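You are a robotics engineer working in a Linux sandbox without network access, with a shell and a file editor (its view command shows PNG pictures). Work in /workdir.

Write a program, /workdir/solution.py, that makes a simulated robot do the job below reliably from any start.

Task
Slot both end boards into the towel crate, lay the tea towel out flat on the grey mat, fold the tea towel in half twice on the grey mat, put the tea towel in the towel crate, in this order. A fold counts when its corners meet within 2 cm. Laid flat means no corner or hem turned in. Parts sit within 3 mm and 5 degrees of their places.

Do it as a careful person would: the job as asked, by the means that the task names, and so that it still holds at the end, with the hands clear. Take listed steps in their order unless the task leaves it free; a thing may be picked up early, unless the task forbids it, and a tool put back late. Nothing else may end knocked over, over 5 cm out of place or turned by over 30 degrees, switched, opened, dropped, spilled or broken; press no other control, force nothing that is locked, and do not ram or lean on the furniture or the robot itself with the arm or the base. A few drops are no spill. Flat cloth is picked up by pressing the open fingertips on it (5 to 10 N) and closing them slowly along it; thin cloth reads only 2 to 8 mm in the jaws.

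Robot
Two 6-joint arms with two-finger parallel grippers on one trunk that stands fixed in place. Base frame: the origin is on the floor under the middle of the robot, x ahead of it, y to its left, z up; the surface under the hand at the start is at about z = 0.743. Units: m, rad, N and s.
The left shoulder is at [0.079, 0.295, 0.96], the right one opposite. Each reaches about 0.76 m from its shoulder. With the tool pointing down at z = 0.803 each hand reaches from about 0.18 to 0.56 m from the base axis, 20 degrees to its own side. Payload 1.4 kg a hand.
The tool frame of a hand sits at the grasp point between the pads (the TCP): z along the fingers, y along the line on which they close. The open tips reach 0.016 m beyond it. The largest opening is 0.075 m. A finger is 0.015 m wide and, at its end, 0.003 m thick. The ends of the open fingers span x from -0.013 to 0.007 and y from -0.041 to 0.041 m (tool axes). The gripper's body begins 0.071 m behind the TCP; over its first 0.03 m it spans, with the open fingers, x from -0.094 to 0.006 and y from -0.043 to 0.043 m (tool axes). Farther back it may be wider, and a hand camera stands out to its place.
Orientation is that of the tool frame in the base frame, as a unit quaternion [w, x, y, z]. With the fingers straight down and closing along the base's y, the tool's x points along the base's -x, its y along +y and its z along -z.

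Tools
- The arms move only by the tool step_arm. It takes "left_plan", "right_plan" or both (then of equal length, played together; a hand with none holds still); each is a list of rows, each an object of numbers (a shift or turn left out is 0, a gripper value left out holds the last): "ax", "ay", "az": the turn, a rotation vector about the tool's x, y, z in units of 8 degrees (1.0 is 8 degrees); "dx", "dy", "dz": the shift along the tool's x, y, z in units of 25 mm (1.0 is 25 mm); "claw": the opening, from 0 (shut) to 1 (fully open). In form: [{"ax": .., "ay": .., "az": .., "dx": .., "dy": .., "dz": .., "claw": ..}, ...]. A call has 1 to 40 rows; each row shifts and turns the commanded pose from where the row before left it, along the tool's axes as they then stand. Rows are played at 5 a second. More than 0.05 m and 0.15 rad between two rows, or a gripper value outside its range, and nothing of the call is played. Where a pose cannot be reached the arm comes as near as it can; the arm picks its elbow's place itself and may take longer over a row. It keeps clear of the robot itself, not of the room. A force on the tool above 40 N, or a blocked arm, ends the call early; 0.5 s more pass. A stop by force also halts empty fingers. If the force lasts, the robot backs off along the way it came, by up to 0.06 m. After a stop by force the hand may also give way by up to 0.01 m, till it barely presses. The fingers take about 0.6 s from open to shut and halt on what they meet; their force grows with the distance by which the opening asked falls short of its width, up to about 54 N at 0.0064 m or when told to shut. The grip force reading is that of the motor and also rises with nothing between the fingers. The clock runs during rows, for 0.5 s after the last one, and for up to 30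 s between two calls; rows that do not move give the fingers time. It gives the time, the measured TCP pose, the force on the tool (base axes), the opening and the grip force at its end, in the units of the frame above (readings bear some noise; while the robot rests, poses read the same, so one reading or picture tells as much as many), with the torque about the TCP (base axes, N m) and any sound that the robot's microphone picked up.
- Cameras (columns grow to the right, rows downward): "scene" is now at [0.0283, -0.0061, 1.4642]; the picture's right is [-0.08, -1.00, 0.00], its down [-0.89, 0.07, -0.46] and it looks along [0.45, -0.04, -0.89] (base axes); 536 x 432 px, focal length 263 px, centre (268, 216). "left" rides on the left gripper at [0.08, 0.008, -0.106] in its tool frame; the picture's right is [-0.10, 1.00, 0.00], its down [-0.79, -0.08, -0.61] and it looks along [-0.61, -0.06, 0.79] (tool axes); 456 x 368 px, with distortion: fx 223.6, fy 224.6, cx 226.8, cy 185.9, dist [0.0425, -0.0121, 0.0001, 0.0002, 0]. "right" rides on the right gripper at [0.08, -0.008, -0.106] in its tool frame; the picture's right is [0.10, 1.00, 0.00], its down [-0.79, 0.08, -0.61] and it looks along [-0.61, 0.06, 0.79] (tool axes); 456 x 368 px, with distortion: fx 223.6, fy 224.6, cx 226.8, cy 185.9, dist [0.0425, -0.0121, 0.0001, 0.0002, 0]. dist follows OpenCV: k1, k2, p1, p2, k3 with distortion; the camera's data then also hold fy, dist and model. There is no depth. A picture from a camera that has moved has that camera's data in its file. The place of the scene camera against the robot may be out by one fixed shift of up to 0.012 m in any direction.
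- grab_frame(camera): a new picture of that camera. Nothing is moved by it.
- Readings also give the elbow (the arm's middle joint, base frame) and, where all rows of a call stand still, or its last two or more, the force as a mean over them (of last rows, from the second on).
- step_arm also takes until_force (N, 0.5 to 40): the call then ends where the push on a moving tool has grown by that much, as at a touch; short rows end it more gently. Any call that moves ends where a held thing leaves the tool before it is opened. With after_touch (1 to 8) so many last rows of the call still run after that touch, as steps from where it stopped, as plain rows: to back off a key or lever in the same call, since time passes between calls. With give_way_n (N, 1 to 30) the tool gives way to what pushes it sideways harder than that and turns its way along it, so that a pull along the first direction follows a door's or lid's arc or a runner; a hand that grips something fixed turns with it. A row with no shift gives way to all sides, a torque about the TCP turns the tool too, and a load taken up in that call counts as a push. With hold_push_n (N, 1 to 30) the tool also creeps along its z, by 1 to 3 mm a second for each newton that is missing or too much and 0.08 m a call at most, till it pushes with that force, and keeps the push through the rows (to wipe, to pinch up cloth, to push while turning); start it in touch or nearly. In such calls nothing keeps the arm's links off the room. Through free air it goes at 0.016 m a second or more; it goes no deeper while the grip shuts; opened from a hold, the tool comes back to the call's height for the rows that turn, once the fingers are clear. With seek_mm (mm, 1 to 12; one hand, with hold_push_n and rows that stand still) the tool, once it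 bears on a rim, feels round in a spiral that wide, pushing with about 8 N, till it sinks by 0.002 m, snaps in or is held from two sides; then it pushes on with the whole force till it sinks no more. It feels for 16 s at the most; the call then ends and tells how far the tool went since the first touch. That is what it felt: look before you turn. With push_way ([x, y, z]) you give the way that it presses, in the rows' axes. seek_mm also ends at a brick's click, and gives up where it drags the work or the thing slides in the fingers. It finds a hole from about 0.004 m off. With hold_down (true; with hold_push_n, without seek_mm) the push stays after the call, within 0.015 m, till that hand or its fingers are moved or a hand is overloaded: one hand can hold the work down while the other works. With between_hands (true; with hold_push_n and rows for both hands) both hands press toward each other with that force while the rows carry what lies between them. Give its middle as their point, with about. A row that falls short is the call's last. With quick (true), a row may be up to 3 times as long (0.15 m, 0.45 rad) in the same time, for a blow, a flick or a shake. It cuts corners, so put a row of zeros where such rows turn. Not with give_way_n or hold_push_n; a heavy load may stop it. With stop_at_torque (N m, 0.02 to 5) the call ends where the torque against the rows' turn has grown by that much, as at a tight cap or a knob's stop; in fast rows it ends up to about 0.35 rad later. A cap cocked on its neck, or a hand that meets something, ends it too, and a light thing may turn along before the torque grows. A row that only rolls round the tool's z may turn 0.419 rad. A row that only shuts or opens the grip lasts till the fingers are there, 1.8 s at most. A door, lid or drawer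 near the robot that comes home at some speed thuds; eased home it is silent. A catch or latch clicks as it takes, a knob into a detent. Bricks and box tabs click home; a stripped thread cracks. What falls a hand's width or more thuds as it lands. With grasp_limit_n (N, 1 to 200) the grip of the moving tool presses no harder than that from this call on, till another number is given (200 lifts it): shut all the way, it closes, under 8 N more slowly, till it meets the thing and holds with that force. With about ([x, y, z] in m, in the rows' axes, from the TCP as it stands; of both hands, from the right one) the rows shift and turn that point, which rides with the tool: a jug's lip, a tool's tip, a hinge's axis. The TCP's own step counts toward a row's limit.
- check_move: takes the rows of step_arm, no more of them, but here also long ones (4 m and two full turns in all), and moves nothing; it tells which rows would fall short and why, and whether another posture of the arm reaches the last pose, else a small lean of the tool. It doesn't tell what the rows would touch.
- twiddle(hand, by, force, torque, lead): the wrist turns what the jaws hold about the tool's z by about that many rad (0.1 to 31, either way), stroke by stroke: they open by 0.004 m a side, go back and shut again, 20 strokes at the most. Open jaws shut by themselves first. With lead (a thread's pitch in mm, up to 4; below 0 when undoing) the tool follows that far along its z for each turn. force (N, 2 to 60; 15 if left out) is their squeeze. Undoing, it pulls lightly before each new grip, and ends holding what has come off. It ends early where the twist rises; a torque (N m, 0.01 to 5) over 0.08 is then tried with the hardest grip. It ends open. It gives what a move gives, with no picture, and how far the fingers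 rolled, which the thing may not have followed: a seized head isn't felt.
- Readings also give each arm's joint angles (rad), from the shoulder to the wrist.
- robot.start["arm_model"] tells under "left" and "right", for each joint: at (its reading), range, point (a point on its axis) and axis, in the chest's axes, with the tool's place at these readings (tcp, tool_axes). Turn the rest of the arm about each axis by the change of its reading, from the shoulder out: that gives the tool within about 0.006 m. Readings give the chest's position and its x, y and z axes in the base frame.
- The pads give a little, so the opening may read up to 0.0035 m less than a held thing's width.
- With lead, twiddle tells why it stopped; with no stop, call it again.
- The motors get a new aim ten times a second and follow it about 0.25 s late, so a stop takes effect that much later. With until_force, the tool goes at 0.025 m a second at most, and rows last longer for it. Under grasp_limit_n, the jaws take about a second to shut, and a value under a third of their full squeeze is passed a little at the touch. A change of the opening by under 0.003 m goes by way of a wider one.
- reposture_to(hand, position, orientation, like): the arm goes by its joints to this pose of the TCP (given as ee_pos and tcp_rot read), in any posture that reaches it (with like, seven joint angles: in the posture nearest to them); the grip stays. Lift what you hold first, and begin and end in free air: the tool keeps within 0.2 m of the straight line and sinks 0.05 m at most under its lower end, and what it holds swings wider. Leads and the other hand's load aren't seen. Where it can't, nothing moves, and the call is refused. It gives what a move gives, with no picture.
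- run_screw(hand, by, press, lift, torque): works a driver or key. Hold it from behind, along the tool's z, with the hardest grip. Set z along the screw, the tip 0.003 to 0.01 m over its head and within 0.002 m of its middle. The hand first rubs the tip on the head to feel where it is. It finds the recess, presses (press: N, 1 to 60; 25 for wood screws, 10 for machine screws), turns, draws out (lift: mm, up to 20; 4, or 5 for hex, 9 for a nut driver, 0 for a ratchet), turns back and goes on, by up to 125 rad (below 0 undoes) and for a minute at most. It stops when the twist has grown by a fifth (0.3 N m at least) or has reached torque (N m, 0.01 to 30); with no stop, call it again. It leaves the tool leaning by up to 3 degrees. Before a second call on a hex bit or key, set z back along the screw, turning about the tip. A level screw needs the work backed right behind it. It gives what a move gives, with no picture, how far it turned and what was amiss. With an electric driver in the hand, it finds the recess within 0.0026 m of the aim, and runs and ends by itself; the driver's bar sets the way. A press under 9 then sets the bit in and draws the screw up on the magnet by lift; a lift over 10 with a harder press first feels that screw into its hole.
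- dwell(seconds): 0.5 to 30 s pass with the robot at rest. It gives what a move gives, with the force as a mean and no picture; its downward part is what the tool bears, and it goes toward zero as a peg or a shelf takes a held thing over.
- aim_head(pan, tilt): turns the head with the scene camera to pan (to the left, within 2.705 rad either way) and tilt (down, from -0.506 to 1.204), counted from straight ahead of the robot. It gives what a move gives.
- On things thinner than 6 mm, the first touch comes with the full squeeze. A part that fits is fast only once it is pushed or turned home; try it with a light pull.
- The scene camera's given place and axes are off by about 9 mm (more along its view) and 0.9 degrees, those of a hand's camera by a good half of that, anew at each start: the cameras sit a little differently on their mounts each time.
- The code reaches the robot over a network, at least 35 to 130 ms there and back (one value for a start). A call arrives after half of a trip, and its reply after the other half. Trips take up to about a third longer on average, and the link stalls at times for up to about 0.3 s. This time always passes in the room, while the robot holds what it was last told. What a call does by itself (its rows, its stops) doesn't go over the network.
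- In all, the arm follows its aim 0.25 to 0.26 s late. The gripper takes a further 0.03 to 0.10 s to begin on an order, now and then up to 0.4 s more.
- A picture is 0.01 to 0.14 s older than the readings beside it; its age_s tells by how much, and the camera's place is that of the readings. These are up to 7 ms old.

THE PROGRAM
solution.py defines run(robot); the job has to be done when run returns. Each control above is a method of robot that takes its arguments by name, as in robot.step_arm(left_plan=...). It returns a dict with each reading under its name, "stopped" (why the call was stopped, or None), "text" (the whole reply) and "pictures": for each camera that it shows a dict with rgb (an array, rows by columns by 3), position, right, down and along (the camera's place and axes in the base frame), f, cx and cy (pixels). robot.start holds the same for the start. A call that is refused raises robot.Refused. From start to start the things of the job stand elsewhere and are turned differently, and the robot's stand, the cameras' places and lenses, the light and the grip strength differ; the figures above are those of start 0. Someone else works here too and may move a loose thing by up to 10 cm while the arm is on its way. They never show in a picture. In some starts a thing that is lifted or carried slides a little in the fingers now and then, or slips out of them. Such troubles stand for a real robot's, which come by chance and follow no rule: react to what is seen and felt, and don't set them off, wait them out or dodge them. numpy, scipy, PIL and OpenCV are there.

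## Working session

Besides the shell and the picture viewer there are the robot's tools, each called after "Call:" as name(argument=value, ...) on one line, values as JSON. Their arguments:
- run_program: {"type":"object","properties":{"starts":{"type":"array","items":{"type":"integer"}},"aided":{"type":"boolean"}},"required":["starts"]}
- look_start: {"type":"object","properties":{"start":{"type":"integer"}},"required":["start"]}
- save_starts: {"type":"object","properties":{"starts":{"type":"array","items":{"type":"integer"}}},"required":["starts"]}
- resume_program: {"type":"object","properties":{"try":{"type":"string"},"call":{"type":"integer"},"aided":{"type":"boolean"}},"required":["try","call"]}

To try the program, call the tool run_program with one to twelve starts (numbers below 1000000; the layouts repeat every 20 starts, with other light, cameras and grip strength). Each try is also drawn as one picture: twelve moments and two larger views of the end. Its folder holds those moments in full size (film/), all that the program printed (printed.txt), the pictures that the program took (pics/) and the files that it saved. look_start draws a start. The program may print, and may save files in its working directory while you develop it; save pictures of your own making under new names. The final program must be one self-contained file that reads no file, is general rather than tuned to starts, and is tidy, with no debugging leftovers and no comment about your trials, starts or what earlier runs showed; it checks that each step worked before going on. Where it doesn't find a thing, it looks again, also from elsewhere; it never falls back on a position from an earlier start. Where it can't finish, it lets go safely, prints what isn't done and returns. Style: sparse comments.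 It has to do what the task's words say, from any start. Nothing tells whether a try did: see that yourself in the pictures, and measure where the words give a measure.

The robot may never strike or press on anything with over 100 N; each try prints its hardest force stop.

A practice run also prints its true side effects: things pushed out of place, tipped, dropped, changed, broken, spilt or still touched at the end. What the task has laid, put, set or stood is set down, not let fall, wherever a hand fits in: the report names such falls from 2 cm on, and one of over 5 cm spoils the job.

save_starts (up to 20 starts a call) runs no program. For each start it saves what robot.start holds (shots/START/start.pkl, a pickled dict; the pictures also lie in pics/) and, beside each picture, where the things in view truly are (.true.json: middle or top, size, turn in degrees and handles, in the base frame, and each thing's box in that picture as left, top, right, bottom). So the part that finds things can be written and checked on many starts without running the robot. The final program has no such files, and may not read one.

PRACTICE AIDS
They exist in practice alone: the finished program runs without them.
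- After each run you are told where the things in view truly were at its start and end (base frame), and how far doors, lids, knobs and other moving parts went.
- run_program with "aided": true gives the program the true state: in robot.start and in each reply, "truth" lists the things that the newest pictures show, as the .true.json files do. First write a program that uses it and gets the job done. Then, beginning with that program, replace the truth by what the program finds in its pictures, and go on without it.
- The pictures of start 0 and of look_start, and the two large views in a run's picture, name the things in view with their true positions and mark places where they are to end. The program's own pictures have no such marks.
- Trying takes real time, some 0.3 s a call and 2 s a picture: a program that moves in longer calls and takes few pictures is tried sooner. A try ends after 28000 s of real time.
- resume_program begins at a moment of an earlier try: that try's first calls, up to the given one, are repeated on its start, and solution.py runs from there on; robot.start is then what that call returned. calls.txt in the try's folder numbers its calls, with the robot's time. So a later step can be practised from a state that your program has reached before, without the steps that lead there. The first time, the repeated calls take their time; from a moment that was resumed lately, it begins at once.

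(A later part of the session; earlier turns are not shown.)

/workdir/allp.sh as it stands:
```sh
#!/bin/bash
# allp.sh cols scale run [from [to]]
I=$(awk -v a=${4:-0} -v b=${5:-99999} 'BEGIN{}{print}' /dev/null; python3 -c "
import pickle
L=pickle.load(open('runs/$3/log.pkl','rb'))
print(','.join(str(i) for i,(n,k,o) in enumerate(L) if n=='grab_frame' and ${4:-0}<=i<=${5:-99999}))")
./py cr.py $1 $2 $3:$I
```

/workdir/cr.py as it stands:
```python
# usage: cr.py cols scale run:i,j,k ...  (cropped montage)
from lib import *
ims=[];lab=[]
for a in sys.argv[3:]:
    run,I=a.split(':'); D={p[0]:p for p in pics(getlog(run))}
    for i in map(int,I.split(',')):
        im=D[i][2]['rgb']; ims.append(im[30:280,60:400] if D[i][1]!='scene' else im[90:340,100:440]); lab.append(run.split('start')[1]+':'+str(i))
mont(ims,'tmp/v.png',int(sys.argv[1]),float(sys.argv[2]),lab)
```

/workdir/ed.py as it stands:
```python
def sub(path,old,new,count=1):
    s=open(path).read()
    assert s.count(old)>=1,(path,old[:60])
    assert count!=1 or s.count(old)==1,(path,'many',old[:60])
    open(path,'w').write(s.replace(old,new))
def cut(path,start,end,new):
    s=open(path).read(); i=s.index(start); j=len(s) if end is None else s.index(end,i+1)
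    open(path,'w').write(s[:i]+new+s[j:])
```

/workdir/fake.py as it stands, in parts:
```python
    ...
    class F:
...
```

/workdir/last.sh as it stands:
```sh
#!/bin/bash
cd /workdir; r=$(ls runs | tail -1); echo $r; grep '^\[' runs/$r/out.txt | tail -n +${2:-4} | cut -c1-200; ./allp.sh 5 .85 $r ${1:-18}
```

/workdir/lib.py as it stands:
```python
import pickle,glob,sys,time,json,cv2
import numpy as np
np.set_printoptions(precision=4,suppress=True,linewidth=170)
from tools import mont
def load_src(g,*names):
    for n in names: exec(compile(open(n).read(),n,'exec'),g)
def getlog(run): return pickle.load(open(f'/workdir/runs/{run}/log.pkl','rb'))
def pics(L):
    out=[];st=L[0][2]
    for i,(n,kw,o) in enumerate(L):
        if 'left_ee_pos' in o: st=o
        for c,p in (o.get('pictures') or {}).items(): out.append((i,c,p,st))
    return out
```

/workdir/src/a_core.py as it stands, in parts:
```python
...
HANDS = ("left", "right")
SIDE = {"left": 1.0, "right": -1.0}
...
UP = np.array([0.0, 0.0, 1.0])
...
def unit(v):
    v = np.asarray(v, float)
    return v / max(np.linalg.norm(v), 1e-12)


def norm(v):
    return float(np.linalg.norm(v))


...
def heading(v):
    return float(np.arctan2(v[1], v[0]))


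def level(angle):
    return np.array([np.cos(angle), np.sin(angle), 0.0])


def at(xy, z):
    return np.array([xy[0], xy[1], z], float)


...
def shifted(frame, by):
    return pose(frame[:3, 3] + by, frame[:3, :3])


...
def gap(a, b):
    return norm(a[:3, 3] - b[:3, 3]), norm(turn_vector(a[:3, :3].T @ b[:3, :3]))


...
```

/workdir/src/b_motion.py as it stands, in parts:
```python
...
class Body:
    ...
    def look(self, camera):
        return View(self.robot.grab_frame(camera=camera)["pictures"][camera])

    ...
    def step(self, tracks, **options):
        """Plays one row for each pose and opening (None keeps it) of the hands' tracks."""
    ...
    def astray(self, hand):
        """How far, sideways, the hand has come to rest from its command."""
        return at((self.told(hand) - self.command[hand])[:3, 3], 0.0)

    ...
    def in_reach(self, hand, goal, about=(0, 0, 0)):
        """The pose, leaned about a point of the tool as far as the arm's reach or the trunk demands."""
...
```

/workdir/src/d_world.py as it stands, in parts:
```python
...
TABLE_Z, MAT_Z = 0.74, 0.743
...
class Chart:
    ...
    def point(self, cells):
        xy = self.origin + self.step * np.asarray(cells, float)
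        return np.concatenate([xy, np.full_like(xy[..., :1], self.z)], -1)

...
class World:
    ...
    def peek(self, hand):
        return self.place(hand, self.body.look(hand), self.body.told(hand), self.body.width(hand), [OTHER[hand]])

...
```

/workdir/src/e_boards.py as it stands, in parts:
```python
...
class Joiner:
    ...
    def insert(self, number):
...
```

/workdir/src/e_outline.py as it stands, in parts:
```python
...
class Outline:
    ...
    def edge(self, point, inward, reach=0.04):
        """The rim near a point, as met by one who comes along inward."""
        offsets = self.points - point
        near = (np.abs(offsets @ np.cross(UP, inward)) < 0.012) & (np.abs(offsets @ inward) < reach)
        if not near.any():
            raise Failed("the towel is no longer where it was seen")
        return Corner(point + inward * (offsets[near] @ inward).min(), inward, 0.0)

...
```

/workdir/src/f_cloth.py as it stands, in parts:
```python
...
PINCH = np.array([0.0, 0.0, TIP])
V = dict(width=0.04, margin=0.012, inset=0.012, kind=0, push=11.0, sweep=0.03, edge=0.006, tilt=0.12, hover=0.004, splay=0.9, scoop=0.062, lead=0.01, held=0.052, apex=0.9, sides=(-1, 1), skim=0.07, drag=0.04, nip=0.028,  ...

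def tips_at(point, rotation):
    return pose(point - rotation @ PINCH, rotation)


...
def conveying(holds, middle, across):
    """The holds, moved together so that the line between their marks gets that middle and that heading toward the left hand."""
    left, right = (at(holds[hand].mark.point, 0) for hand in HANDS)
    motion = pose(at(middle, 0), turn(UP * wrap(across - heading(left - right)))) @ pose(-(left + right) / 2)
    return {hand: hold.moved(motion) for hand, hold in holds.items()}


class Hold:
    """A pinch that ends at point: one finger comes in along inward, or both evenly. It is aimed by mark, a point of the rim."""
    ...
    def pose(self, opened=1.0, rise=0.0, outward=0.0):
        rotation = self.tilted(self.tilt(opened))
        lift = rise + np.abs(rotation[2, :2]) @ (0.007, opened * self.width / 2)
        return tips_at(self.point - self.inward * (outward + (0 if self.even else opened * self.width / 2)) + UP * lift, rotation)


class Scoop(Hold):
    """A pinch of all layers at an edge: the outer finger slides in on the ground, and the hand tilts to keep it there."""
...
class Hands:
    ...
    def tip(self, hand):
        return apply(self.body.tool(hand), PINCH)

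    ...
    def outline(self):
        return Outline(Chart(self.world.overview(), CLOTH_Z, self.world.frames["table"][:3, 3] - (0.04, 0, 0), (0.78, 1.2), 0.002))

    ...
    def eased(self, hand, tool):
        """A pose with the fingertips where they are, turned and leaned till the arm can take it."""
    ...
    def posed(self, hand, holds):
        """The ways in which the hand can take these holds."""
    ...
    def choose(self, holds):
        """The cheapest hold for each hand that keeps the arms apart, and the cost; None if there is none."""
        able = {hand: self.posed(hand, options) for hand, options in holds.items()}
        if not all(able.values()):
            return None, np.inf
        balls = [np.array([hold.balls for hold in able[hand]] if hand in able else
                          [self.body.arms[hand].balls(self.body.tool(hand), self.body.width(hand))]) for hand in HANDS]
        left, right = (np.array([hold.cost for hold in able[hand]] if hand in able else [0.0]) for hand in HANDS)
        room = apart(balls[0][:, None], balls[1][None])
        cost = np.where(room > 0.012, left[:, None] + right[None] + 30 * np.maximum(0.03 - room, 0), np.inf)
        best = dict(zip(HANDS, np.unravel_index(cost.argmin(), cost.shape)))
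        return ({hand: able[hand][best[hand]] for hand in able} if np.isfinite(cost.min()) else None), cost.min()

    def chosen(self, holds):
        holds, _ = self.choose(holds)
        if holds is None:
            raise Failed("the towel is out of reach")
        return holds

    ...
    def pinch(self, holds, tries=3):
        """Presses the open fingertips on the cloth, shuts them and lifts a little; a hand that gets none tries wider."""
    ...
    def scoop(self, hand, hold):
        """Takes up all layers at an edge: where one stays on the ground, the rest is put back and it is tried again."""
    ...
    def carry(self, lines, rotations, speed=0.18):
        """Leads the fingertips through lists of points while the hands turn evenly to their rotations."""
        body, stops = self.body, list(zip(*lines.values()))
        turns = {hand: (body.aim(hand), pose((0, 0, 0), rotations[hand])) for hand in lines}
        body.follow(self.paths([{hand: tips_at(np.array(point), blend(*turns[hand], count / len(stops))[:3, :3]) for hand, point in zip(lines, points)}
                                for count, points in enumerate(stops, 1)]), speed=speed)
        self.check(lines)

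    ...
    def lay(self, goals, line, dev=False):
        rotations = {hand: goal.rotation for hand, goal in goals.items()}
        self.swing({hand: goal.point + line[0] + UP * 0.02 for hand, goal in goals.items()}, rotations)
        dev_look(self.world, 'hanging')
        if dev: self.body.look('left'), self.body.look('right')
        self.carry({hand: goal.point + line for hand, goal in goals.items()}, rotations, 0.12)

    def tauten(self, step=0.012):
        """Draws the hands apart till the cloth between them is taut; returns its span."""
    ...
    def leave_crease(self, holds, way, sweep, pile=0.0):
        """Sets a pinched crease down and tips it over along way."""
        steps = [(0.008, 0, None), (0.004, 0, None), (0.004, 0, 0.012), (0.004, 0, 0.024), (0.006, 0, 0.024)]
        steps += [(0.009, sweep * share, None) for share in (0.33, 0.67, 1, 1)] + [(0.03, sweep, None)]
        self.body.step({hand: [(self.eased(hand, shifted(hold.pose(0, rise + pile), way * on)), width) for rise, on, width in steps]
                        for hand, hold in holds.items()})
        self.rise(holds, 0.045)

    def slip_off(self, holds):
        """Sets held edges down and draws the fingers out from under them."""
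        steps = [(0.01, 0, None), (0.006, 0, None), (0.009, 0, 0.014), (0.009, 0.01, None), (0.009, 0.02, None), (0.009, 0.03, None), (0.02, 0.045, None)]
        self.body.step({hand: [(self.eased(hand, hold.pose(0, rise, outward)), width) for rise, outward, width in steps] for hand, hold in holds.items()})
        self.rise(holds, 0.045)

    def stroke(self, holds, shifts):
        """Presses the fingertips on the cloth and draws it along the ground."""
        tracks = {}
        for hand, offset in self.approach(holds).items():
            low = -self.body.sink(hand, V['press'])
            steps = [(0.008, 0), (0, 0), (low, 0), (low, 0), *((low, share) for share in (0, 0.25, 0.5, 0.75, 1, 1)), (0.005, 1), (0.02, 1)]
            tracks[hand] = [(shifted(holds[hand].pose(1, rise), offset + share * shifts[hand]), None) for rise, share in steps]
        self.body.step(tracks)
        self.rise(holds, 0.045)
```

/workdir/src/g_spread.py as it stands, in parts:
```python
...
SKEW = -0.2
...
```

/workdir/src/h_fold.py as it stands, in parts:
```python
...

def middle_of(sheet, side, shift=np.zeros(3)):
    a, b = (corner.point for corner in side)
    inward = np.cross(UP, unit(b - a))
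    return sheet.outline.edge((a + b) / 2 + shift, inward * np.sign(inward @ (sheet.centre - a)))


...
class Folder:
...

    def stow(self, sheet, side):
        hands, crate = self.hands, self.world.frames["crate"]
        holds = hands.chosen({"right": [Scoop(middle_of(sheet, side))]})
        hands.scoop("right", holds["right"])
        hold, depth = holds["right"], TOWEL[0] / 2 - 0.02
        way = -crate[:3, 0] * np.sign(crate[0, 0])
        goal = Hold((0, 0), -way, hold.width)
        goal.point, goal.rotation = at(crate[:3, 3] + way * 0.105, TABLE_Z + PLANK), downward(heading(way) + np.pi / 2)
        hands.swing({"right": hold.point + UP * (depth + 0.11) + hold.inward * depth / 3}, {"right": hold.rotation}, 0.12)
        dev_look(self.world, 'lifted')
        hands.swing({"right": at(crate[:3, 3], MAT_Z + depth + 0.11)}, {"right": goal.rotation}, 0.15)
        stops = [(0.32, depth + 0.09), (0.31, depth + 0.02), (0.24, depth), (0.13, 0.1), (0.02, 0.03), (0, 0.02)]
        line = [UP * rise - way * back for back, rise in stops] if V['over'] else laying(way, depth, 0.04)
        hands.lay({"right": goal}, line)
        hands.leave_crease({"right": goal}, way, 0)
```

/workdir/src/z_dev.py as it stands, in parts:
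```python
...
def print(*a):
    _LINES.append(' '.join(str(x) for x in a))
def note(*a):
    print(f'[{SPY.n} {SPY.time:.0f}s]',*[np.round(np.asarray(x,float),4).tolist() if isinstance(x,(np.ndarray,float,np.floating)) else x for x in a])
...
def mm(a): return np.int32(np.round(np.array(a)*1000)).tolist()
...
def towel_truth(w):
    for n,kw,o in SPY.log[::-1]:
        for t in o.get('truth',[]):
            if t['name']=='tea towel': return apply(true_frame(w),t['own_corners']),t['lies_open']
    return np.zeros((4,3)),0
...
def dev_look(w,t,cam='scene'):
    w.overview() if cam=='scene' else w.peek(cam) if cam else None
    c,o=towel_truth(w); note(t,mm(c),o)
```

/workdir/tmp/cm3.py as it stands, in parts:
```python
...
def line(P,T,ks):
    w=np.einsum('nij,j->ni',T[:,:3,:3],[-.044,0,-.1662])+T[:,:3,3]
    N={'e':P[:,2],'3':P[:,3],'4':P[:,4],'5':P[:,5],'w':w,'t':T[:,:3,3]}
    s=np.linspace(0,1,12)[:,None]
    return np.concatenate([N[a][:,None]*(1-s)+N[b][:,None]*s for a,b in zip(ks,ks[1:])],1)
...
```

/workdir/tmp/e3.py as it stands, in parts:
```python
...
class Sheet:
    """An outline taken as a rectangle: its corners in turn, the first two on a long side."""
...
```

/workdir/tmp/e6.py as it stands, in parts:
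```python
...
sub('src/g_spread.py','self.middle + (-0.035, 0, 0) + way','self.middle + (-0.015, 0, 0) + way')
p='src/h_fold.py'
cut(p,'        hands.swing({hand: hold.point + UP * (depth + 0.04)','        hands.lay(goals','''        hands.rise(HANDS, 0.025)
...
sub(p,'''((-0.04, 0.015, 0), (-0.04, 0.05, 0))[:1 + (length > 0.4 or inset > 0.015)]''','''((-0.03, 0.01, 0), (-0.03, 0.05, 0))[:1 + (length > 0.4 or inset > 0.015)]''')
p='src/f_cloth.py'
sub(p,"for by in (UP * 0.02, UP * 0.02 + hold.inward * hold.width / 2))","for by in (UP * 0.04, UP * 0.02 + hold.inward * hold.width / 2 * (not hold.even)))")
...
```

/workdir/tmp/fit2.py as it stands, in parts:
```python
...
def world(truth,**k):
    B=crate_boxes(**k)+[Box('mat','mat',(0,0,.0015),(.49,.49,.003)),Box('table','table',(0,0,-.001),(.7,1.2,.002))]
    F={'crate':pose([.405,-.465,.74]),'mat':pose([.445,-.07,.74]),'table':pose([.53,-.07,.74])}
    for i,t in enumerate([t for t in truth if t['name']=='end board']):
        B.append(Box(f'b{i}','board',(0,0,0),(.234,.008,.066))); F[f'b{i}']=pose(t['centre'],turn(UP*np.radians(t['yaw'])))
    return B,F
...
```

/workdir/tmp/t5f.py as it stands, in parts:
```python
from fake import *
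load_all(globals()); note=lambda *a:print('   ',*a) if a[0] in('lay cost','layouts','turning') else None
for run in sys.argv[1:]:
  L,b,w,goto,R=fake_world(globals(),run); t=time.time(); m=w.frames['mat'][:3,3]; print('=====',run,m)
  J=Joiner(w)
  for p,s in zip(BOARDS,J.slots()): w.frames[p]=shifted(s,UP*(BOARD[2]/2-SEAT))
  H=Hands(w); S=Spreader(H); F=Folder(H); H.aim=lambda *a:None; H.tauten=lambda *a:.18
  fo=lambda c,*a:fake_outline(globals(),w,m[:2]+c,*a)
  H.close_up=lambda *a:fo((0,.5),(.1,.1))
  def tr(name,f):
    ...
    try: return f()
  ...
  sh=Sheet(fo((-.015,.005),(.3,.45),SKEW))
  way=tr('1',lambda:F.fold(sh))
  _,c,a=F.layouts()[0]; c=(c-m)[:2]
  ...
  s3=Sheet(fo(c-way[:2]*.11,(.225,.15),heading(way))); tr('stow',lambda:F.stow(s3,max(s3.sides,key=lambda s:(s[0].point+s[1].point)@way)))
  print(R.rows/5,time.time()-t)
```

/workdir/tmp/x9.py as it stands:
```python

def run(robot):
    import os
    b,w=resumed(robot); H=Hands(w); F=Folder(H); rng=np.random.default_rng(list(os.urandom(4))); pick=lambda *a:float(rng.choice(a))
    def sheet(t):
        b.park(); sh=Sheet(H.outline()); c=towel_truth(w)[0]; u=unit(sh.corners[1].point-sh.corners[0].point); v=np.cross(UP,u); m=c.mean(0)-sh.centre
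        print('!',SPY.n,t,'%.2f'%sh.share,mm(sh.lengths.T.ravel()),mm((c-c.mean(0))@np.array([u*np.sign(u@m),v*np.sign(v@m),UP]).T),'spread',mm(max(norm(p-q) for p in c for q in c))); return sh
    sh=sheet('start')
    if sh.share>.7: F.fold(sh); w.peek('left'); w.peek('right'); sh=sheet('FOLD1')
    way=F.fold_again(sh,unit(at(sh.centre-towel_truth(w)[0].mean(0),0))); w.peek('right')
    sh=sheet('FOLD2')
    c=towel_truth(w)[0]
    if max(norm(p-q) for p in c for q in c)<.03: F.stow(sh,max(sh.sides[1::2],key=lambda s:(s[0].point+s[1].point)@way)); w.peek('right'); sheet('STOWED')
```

```bash
cd /workdir && ./last.sh 14 4
```

```text
034_start1
[11 516s] hanging [[482, 193, 781], [473, 189, 791], [606, -214, 767], [590, -217, 772]] 0.16
[18 529s] turning 0.1534 right [0.1663, 0.0498, -0.9848] [348, 104, 743]
[24 545s] pinch {'right': ([440, -199], 107, 0.07, 0.0, 'c3:55', 0.0031)}
[26 546s] scooped 422 0
[28 549s] apex [[389, 170, 754], [387, 157, 746], [459, -54, 900], [455, -54, 895]] 0.28
[31 553s] over [[389, 170, 754], [387, 157, 746], [413, 107, 770], [407, 103, 764]] 0.24
[32 553s] goal [347, 106, 743] [347, 106, 763]
[34 554s] release [[389, 170, 754], [387, 157, 746], [414, 111, 766], [409, 107, 760]] 0.24
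[36 556s] release [[389, 171, 753], [386, 157, 746], [412, 132, 774], [404, 128, 774]] 0.24
[38 557s] release [[389, 171, 753], [386, 157, 745], [397, 174, 769], [396, 155, 768]] 0.24
[40 558s] release [[389, 171, 753], [386, 157, 745], [397, 174, 769], [396, 158, 765]] 0.24
[42 559s] release [[389, 171, 752], [386, 157, 745], [397, 175, 769], [396, 166, 771]] 0.24
[44 560s] release [[389, 171, 753], [386, 157, 745], [394, 180, 763], [390, 175, 771]] 0.25
[46 561s] release [[389, 171, 753], [386, 157, 745], [396, 178, 764], [394, 172, 771]] 0.25
```

View /workdir/tmp/v.png

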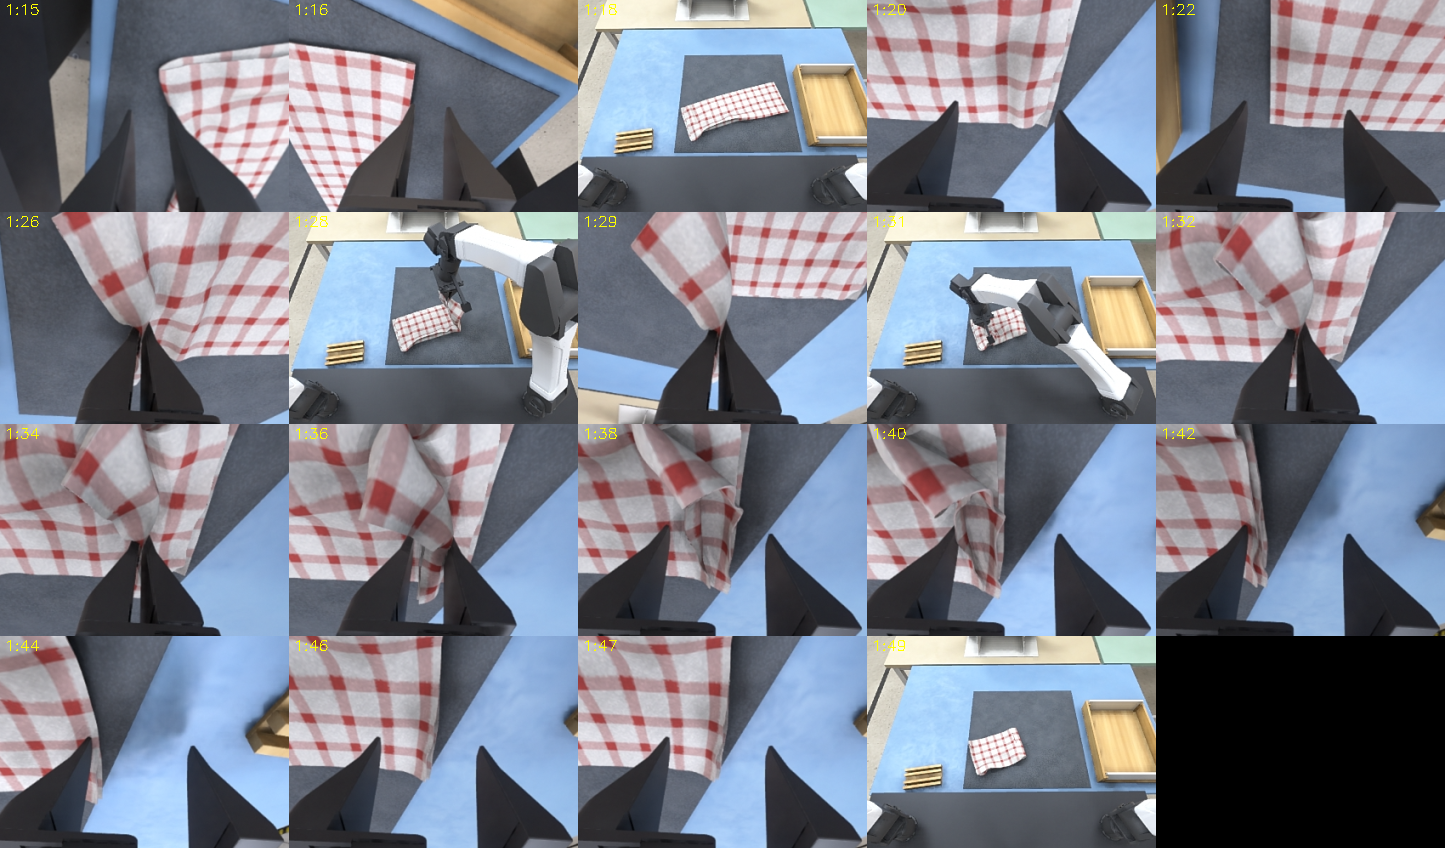

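```bash
cd /workdir && cat > tmp/e.py <<'E'
from ed import *
p='src/h_fold.py'
cut(p,'def middle_of(','    def stow(','''def on_side(sheet, side, share=0.5):
    """The point of the rim at that share of a side."""
    a, b = (corner.point for corner in side)
    inward = np.cross(UP, unit(b - a))
    return sheet.outline.edge(a + share * (b - a), inward * np.sign(inward @ (sheet.centre - a)))


class Folder:
    """Turns one side of the towel over onto the other like a page: first a long hem, then an end of the strip."""

    def __init__(self, hands):
        self.hands, self.world, self.body = hands, hands.world, hands.body

    def leaf_holds(self, hand, hold, end):
        """The ways to take a hold, each with the place where it has to go for its hem to meet end."""
        options = self.hands.posed(hand, [hold])
        for option in options:
            option.goal = at(end.point + end.inward * (norm(hold.point - hold.mark.point) - V['held']), MAT_Z)
            tool = tips_at(option.goal + UP * 0.02, option.rotation)
            option.cost += 3 * gap(self.hands.eased(hand, tool), tool)[1] ** 2
        return options

    def turn_over(self, holds, layers):
        hands, body = self.hands, self.body
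        lines = {}
        for hand, hold in holds.items():
            height = V['apex'] * norm(hold.goal - hold.point) / 2
            lines[hand] = [hold.point + share * (hold.goal - hold.point) + UP * (0.02 + height * (1 - abs(2 * share - 1))) for share in np.linspace(0.125, 1, 15)]
        hands.carry({hand: line[:7] for hand, line in lines.items()}, {hand: hold.rotation for hand, hold in holds.items()}, 0.1)
        dev_look(self.world, 'apex')
        hands.carry({hand: line[7:] for hand, line in lines.items()}, {hand: hold.rotation for hand, hold in holds.items()}, 0.08)
        note('goal', {hand: (mm(hold.goal), mm(hands.tip(hand)), round(np.degrees(np.arccos(-body.tool(hand)[2, 2])))) for hand, hold in holds.items()})
        [body.look(hand) for hand in holds]
        hands.unroll(holds, 0.002 * layers)
        [self.world.peek(hand) for hand in holds]

    def fold(self, sheet):
        """Brings the near hem of the open towel onto the far one."""
        near, far = (sorted(side, key=lambda corner: -corner.point[1]) for side in
                     sorted(sheet.sides[::2], key=lambda side: side[0].point[0] + side[1].point[0]))
        able = {}
        for hand in HANDS:
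            start, end = (on_side(sheet, side, 0.5 - V['spread'] * SIDE[hand]) for side in (near, far))
            able[hand] = self.leaf_holds(hand, Hold(start.point + (V['crease'] + V['edge']) * start.inward, start.inward, V['crease'], start), end)
        holds = self.hands.chosen(able)
        self.hands.pinch(holds)
        self.turn_over(holds, 2)

    def fold_again(self, sheet):
        """Brings one end of the strip onto the other."""
        start, end = sorted((on_side(sheet, sorted(side, key=lambda corner: corner.point[0]), V['lead']) for side in sheet.sides[1::2]),
                            key=lambda mark: mark.point[1])
        holds = self.hands.chosen({"right": self.leaf_holds("right", Scoop(start), end)})
        self.hands.scoop("right", holds["right"])
        self.turn_over(holds, 4)

''')
sub(p,"""    def stow(self, sheet, side):
        hands, crate = self.hands, self.world.frames["crate"]
        holds = hands.chosen({"right": [Scoop(middle_of(sheet, side))]})""","""    def stow(self, sheet):
        hands, crate = self.hands, self.world.frames["crate"]
        crease = min((on_side(sheet, side) for side in sheet.sides[1::2]), key=lambda mark: mark.point[1])
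        holds = hands.chosen({"right": [Scoop(crease)]})""")
p='src/f_cloth.py'
sub(p,"        able = {hand: self.posed(hand, options) for hand, options in holds.items()}\n","        able = {hand: options if options and options[0].balls is not None else self.posed(hand, options) for hand, options in holds.items()}\n")
sub(p,"lead=0.01, held=0.052, apex=0.9","lead=0.56, held=0.008, apex=0.85, spread=0.37")
cut(p,"    def slip_off(","    def stroke(",'''    def unroll(self, holds, pile):
        """Sets turned-over hems down on their goals and ploughs their pleats open with the rear finger."""
        body, tracks = self.body, {}
        for hand, hold in holds.items():
            rear = -np.sign(hold.rotation[:, 1] @ hold.inward) * np.array([0, 0.5, 0])
            depth = norm(hold.point - hold.mark.point)
            steps = [(0.006, 0, 0), (0.002, 0, 0), (0.002, 0, 0), (0.002, 0, 0.012), (0.002, 0, 0.024), (0.004, 0, 0.042), (0.006, 0, 0.06), (0.006, 0, 0.06)]
            steps += [(0.006, on, 0.06) for on in (*np.linspace(0, depth, 7), depth)] + [(0.025, depth, 0.06), (0.05, depth - 0.02, 0.06)]
            tracks[hand] = []
            for rise, on, width in steps:
                finger = PINCH + rear * width
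                tool = pose(hold.goal + UP * (pile + rise) + on * hold.inward - hold.rotation @ finger, hold.rotation)
                tracks[hand].append((shifted(body.in_reach(hand, tool, finger), -0.7 * body.astray(hand)), width))
        body.step(tracks)

''')
p='tmp/x9.py'
cut(p,"    if sh.share>.7",None,"""    F.fold(sh); sh=sheet('FOLD1')
    F.fold_again(sh); sh=sheet('FOLD2')
    c=towel_truth(w)[0]
    if max(norm(p-q) for p in c for q in c)<.04: F.stow(sh); w.peek('right'); sheet('STOWED')
""")
p='tmp/t5f.py'
cut(p,"  way=tr('1'","  print(R.rows","""  tr('1',lambda:F.fold(sh)); c=np.array((-.015,.005))+.075*level(SKEW)[:2]
  s2=Sheet(fo(c,(.15,.44),SKEW)); tr('2',lambda:F.fold_again(s2))
  s3=Sheet(fo(c+level(SKEW+np.pi/2)[:2]*.11,(.15,.22),SKEW)); tr('stow',lambda:F.stow(s3))
""")
sub(p,"'turning')","'goal')")
E
python3 -c "import sys;sys.path.insert(0,'.');exec(open('tmp/e.py').read())"; ./py tmp/t5f.py 018_start1 2>&1 | cut -c1-250;  ./mkres tmp/x9.py 018_start1:274 018_start1:257 018_start6:237
```

```text
===== 018_start1 [ 0.4471 -0.0616  0.74  ]
1
    goal {'left': ([570, 85, 743], [570, 85, 763], 13), 'right': ([504, -240, 743], [504, -240, 763], 5)}
    cpu 1.5
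2
  tight pinch scoop right [ 0.471 -0.272  0.746] [ 0.694  0.186 -0.001]
  tight pinch scoop right [ 0.471 -0.272  0.746] [ 0.694  0.186 -0.001]
    goal {'right': ([547, 89, 743], [547, 89, 763], 29)}
    cpu 1.3
stow
    cpu 1.4
84.8 5.346022844314575
```

Call:
resume_program(try="018_start1", call=257, aided=true)

```text
start 1: the program ran to its end; ended at 545 s after 31 calls; force stops 0; side effects: none; picture: runs/035_start1/film.png
truly, at the start (base frame, m): end board middle [0.223, 0.329, 0.778], turned -82.0 degrees; end board middle [0.273, 0.336, 0.778], turned -82.0 degrees; tea towel middle [0.498, 0.309, 0.759], its own corners [[0.451, 0.386, 0.741], [0.403, 0.274, 0.741], [0.595, 0.3, 0.741], [0.554, 0.376, 0.741]], 24% lying open; grey mat top [0.445, -0.07, 0.743], turned -90.0 degrees; towel crate top [0.405, -0.465, 0.748], turned -90.0 degrees; board rest middle [0.248, 0.332, 0.75], turned -82.0 degrees
truly, at the end (base frame, m): end board middle [0.234, -0.469, 0.781], turned 90.0 degrees; end board middle [0.564, -0.473, 0.781], turned -90.0 degrees; tea towel middle [0.53, 0.04, 0.75], its own corners [[0.582, 0.126, 0.748], [0.612, 0.126, 0.744], [0.615, 0.116, 0.762], [0.575, 0.146, 0.756]], 24% lying open; grey mat top [0.445, -0.07, 0.743], turned -90.0 degrees; towel crate top [0.4, -0.47, 0.748], turned -91.0 degrees; board rest middle [0.247, 0.332, 0.75], turned -82.0 degrees; towel crate middle [0.4, -0.47, 0.77], turned -91.0 degrees
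! 2 start 1.03 [432, 439, 307, 310] [[-215, -155, -3], [-219, 154, 0], [216, 154, 0], [217, -153, 3]] spread 533
! 17 FOLD1 0.42 [440, 436, 142, 143] [[208, -13, 1], [217, 20, -6], [-216, 21, -5], [-208, -28, 8]] spread 433
! 31 FOLD2 0.25 [195, 233, 147, 145] [[-5, -13, -4], [0, 16, -8], [-9, 21, 10], [13, -24, 4]] spread 50
wall 102 cpu 3
```

```bash
cd /workdir && ./last.sh 6 1
```

```text
035_start1
[7 502s] pinch {'left': ([345, 131], -11, 0.045, 0.0, 'c0:51', 0.0027), 'right': ([286, -183], -11, 0.045, 0.0, 'c3:46', 0.0024)}
[9 504s] apex [[454, 152, 850], [613, 137, 744], [528, -286, 744], [356, -238, 851]] 0.53
[10 507s] goal {'left': ([573, 94, 743], [571, 92, 763], 13), 'right': ([506, -224, 743], [504, -223, 763], 5)}
[21 527s] pinch {'right': ([479, -215], 80, 0.07, 0.0, 'c2:46', 0.0032)}
[23 528s] scooped 420 0
[25 531s] apex [[577, 127, 750], [613, 135, 744], [555, -89, 885], [523, -62, 909]] 0.27
[26 535s] goal {'right': ([546, 100, 743], [542, 96, 763], 31)}
```

View /workdir/tmp/v.png

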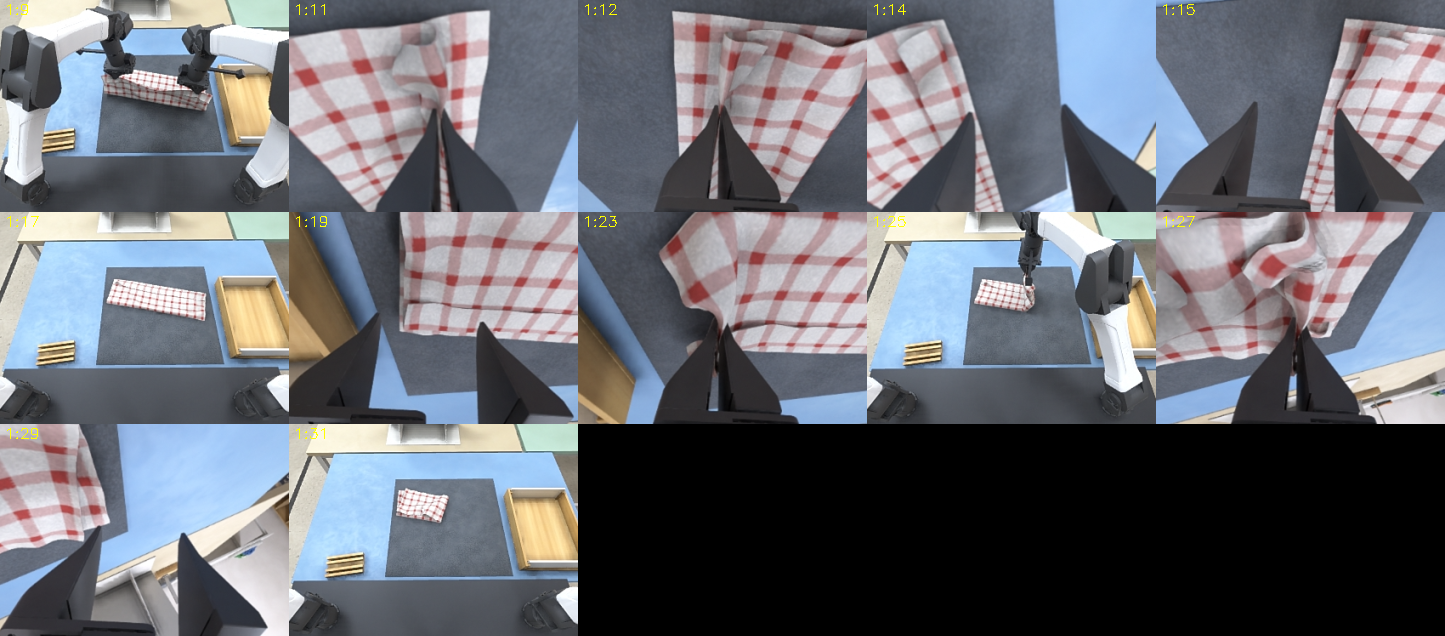

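```bash
cd /workdir && ./py cr.py 2 1.9 035_start1:11,12,14,15
```

```text
(no output)
```

View /workdir/tmp/v.png

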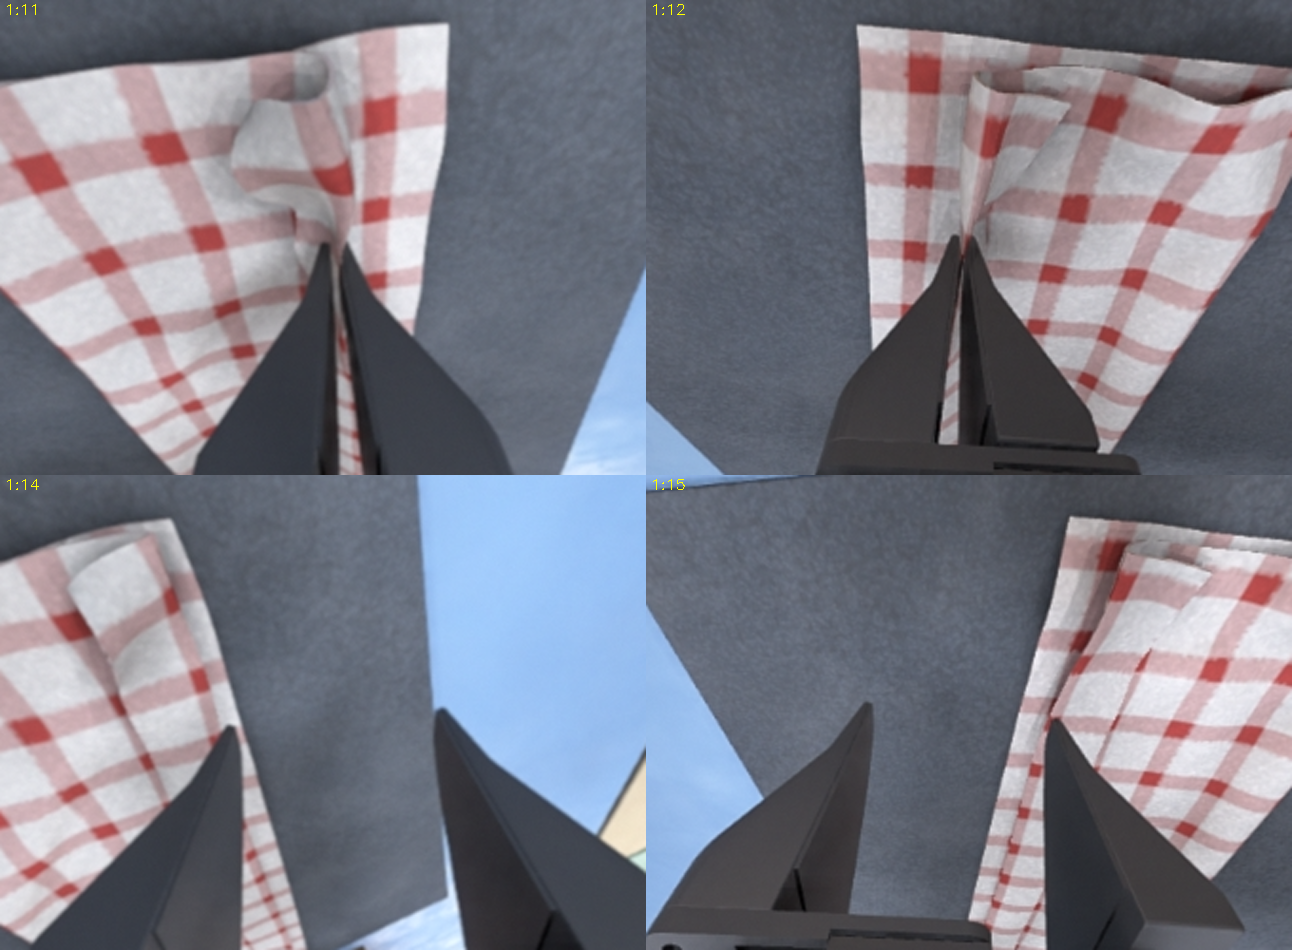

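```bash
cd /workdir && cat > tmp/e.py <<'E'
from ed import *
p='src/f_cloth.py'
cut(p,"            steps = [(0.006, 0, 0), (0.002, 0, 0)","            tracks[hand] = []","""            steps = [(0.008, 0, 0), (0.006, 0, 0), (0.006, -0.008, 0.016), (0.006, -0.016, 0.032), (0.006, -0.028, 0.056), (0.006, -0.037, 0.074), (0.006, -0.037, 0.074), (0.003, -0.037, 0.074)]
            steps += [(0.003, on, 0.074) for on in (*np.linspace(-0.03, depth, 9), depth)] + [(0.025, depth, 0.074), (0.05, depth - 0.02, 0.074)]
""")
sub(p,"""-0.7 * body.astray(hand)), width))
        body.step(tracks)
""","""-0.7 * body.astray(hand)), width))
        for a, b in ((0, 4), (4, 8), (8, 13), (13, 20)):
            body.step({hand: track[a:b] for hand, track in tracks.items()})
            [body.look(hand) for hand in holds]; dev_look(self.world, 'release', None)
""")
E
python3 -c "import sys;sys.path.insert(0,'.');exec(open('tmp/e.py').read())"; ./mkres tmp/x9.py 018_start1:274 018_start1:257 018_start6:237
```

```text
(no output)
```

Call:
resume_program(try="018_start1", call=257, aided=true)

```text
start 1: the program ran to its end; ended at 551 s after 49 calls; force stops 0; side effects: none; picture: runs/036_start1/film.png
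truly, at the start (base frame, m): end board middle [0.223, 0.329, 0.778], turned -82.0 degrees; end board middle [0.273, 0.336, 0.778], turned -82.0 degrees; tea towel middle [0.498, 0.309, 0.759], its own corners [[0.451, 0.386, 0.741], [0.403, 0.274, 0.741], [0.595, 0.3, 0.741], [0.554, 0.376, 0.741]], 24% lying open; grey mat top [0.445, -0.07, 0.743], turned -90.0 degrees; towel crate top [0.405, -0.465, 0.748], turned -90.0 degrees; board rest middle [0.248, 0.332, 0.75], turned -82.0 degrees
truly, at the end (base frame, m): end board middle [0.234, -0.469, 0.781], turned 90.0 degrees; end board middle [0.564, -0.473, 0.781], turned -90.0 degrees; tea towel middle [0.543, 0.035, 0.749], its own corners [[0.644, 0.103, 0.754], [0.613, 0.128, 0.744], [0.627, 0.098, 0.764], [0.655, 0.129, 0.756]], 29% lying open; grey mat top [0.445, -0.07, 0.743], turned -90.0 degrees; towel crate top [0.4, -0.47, 0.748], turned -91.0 degrees; board rest middle [0.247, 0.332, 0.75], turned -82.0 degrees; towel crate middle [0.4, -0.47, 0.77], turned -91.0 degrees
! 2 start 1.03 [432, 439, 307, 310] [[-215, -155, -3], [-219, 154, 0], [216, 154, 0], [217, -153, 3]] spread 533
! 28 FOLD1 0.54 [444, 420, 161, 172] [[-202, 15, 10], [-220, -21, -3], [213, -7, -3], [209, 12, -3]] spread 433
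! 49 FOLD2 0.29 [201, 223, 166, 189] [[-9, 12, 0], [8, -24, -10], [-18, -3, 10], [19, 16, 2]] spread 44
wall 106 cpu 3
```

```bash
cd /workdir && ./last.sh 10 3
```

```text
036_start1
[10 507s] goal {'left': ([573, 94, 743], [570, 92, 762], 12), 'right': ([506, -224, 743], [504, -223, 764], 5)}
[15 509s] release [[573, 136, 752], [615, 137, 744], [528, -286, 744], [473, -265, 757]] 0.46
[18 511s] release [[567, 137, 752], [614, 137, 744], [528, -287, 744], [479, -268, 760]] 0.46
[21 512s] release [[579, 134, 751], [614, 137, 744], [528, -287, 744], [481, -270, 758]] 0.46
[24 515s] release [[645, 111, 757], [614, 137, 744], [527, -287, 744], [546, -288, 744]] 0.53
[32 530s] pinch {'right': ([486, -217], 81, 0.07, 0.0, 'c3:38', 0.0033)}
[34 531s] scooped 420 0
[36 534s] apex [[643, 108, 758], [614, 136, 744], [562, -86, 893], [553, -108, 886]] 0.31
[37 538s] goal {'right': ([570, 95, 743], [565, 93, 762], 35)}
[40 540s] release [[643, 109, 758], [614, 137, 744], [617, 68, 755], [619, 47, 749]] 0.28
[42 541s] release [[643, 109, 758], [614, 136, 744], [619, 70, 757], [629, 50, 749]] 0.28
[44 543s] release [[643, 110, 758], [614, 137, 744], [623, 90, 764], [623, 68, 766]] 0.28
[46 545s] release [[645, 112, 754], [614, 137, 744], [628, 107, 764], [656, 138, 756]] 0.29
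```

View /workdir/tmp/v.png

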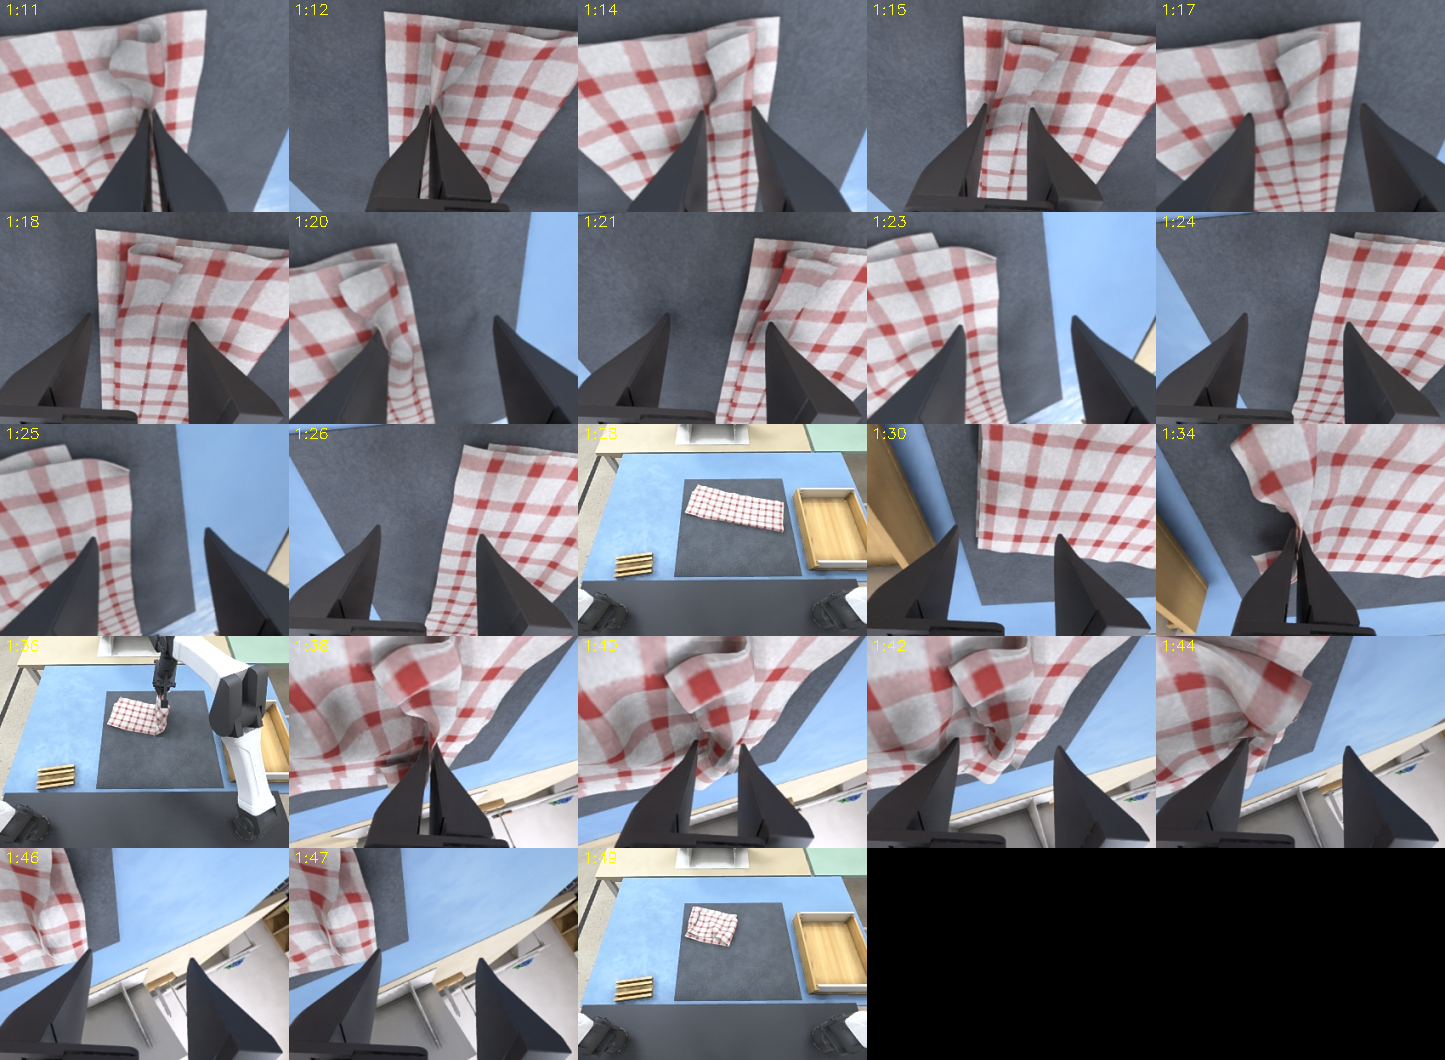

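```bash
cd /workdir && cp src/h_fold.py tmp/h_fold_classic.py && cat > tmp/e.py <<'E'
from ed import *
p='src/h_fold.py'
cut(p,'class Folder:','    def stow(','''class Folder:
    """Folds the towel lengthwise, turns one end of the strip over onto the other and stows the bundle."""

    def __init__(self, hands):
        self.hands, self.world, self.body = hands, hands.world, hands.body

    def fold(self, sheet):
        """Lifts the open towel by its middle line, so that its halves hang together, and lays it down."""
        hands, way = self.hands, -level(V['slant'])
        marks = sorted((on_side(sheet, side) for side in sheet.sides[1::2]), key=lambda mark: -mark.point[1])
        holds = hands.chosen({hand: [Hold(mark.point + V['rim'] * mark.inward, np.cross(UP, mark.inward), V['crease'], mark, even=True)]
                              for hand, mark in zip(HANDS, marks)})
        hands.pinch(holds)
        hands.rise(HANDS, 0.025)
        if V['taut']:
            hands.tauten(0.005)
        middle, span = self.world.frames["mat"][:3, 3] + way * 0.125, hands.span()
        goals = conveying(holds, middle, heading(way) - np.pi / 2)
        for hand, goal in goals.items():
            goal.point = at(middle + SIDE[hand] * (span + V['taut']) / 2 * np.cross(way, UP), MAT_Z)
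        stops = [(0.3, 0.16), (0.28, 0.145), (0.13, 0.11), (0.03, 0.025), (0.0, 0.018)]
        line = [UP * rise - way * back for a, b in zip(stops, stops[1:]) for back, rise in np.linspace(a, b, 4)]
        hands.lay(goals, line[:8], True)
        dev_look(self.world, 'skimmed', 'left'), self.body.look('right')
        hands.carry({hand: goal.point + line[8:] for hand, goal in goals.items()}, {hand: goal.rotation for hand, goal in goals.items()}, 0.12)
        dev_look(self.world, 'laid', 'left'), self.body.look('right')
        hands.leave_crease(goals, way, V['sweep'])

    def fold_again(self, sheet):
        """Brings one end of the strip onto the other."""
        hands, body = self.hands, self.body
        start, end = sorted((on_side(sheet, sorted(side, key=lambda corner: corner.point[0]), V['lead']) for side in sheet.sides[1::2]),
                            key=lambda mark: mark.point[1])
        hold = hands.chosen({"right": [Scoop(start)]})["right"]
        hands.scoop("right", hold)
        hold.goal = at(end.point + end.inward * (V['scoop'] - V['held']), MAT_Z)
        height = V['apex'] * norm(hold.goal - hold.point) / 2
        line = [hold.point + share * (hold.goal - hold.point) + UP * (0.02 + height * (1 - abs(2 * share - 1))) for share in np.linspace(0.125, 1, 15)]
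        hands.carry({"right": line}, {"right": hold.rotation}, 0.09)
        note('goal', mm(hold.goal), mm(hands.tip('right')), round(np.degrees(np.arccos(-body.tool('right')[2, 2]))))
        body.look('right')
        hands.unroll({"right": hold}, 0.008)

''')
p='src/f_cloth.py'
cut(p,"            steps = [(0.008, 0, 0), (0.006, 0, 0)","            tracks[hand] = []","""            steps = [(0.004, 0, 0), (0, 0, 0), (0, 0, 0.012), (0, 0, 0.024), (0.001, 0, 0.048), (V['plough'], 0, 0.07), (V['plough'], 0, 0.07), (V['plough'], 0, 0.07)]
            steps += [(V['plough'], on, 0.07) for on in (*np.linspace(0.005, depth - 0.01, 9), depth - 0.01)] + [(0.025, depth - 0.01, 0.07), (0.05, depth - 0.03, 0.07)]
""")
sub(p,"spread=0.37","slant=0.35, rim=0.014, taut=0.006, plough=0.003")
sub(p,"hover=0.004","hover=0.003")
E
python3 -c "import sys;sys.path.insert(0,'.');exec(open('tmp/e.py').read())"; ./py tmp/t5f.py 018_start1 2>&1 | cut -c1-250; ./mkres tmp/x9.py 018_start1:274 018_start1:257 018_start6:237
```

```text
===== 018_start1 [ 0.4471 -0.0616  0.74  ]
1
  tight leave_crease fold right [ 0.375 -0.324  0.767] [ 0.119  0.148 -0.002]
  tight leave_crease fold right [ 0.375 -0.324  0.767] [ 0.119  0.148 -0.002]
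    cpu 1.3
2
  tight pinch scoop right [ 0.472 -0.272  0.746] [ 0.608  0.197 -0.001]
  tight pinch scoop right [ 0.472 -0.272  0.746] [ 0.608  0.197 -0.001]
    goal [547, 89, 743] [547, 89, 763] 29
    cpu 0.8
stow
    cpu 0.9
90.4 3.7704122066497803
```

Call:
resume_program(try="018_start1", call=257, aided=true)

```text
start 1: the program ran to its end; ended at 585 s after 61 calls; force stops 0; side effects: none; picture: runs/037_start1/film.png
truly, at the start (base frame, m): end board middle [0.223, 0.329, 0.778], turned -82.0 degrees; end board middle [0.273, 0.336, 0.778], turned -82.0 degrees; tea towel middle [0.498, 0.309, 0.759], its own corners [[0.451, 0.386, 0.741], [0.403, 0.274, 0.741], [0.595, 0.3, 0.741], [0.554, 0.376, 0.741]], 24% lying open; grey mat top [0.445, -0.07, 0.743], turned -90.0 degrees; towel crate top [0.405, -0.465, 0.748], turned -90.0 degrees; board rest middle [0.248, 0.332, 0.75], turned -82.0 degrees
truly, at the end (base frame, m): end board middle [0.234, -0.469, 0.781], turned 90.0 degrees; end board middle [0.564, -0.473, 0.781], turned -90.0 degrees; tea towel middle [0.363, -0.453, 0.755], its own corners [[0.465, -0.527, 0.764], [0.452, -0.538, 0.75], [0.473, -0.521, 0.764], [0.437, -0.539, 0.765]], 25% lying open; grey mat top [0.445, -0.07, 0.743], turned -90.0 degrees; towel crate top [0.4, -0.47, 0.748], turned -91.0 degrees; board rest middle [0.247, 0.332, 0.75], turned -82.0 degrees; towel crate middle [0.4, -0.47, 0.77], turned -91.0 degrees
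! 2 start 1.03 [433, 439, 307, 310] [[-215, -155, -3], [-219, 153, 0], [216, 154, 0], [217, -153, 3]] spread 533
! 26 FOLD1 0.51 [424, 438, 157, 147] [[219, -5, 4], [214, -3, 2], [-219, -2, -3], [-214, 10, -4]] spread 438
! 44 FOLD2 0.26 [204, 225, 162, 141] [[4, -3, -1], [-4, 2, -6], [11, -5, 2], [-11, 6, 4]] spread 25
! 61 STOWED 0.27 [210, 236, 137, 161] [[8, -4, 3], [-5, 7, -11], [17, -10, 3], [-20, 7, 4]] spread 40
wall 203 cpu 4
```

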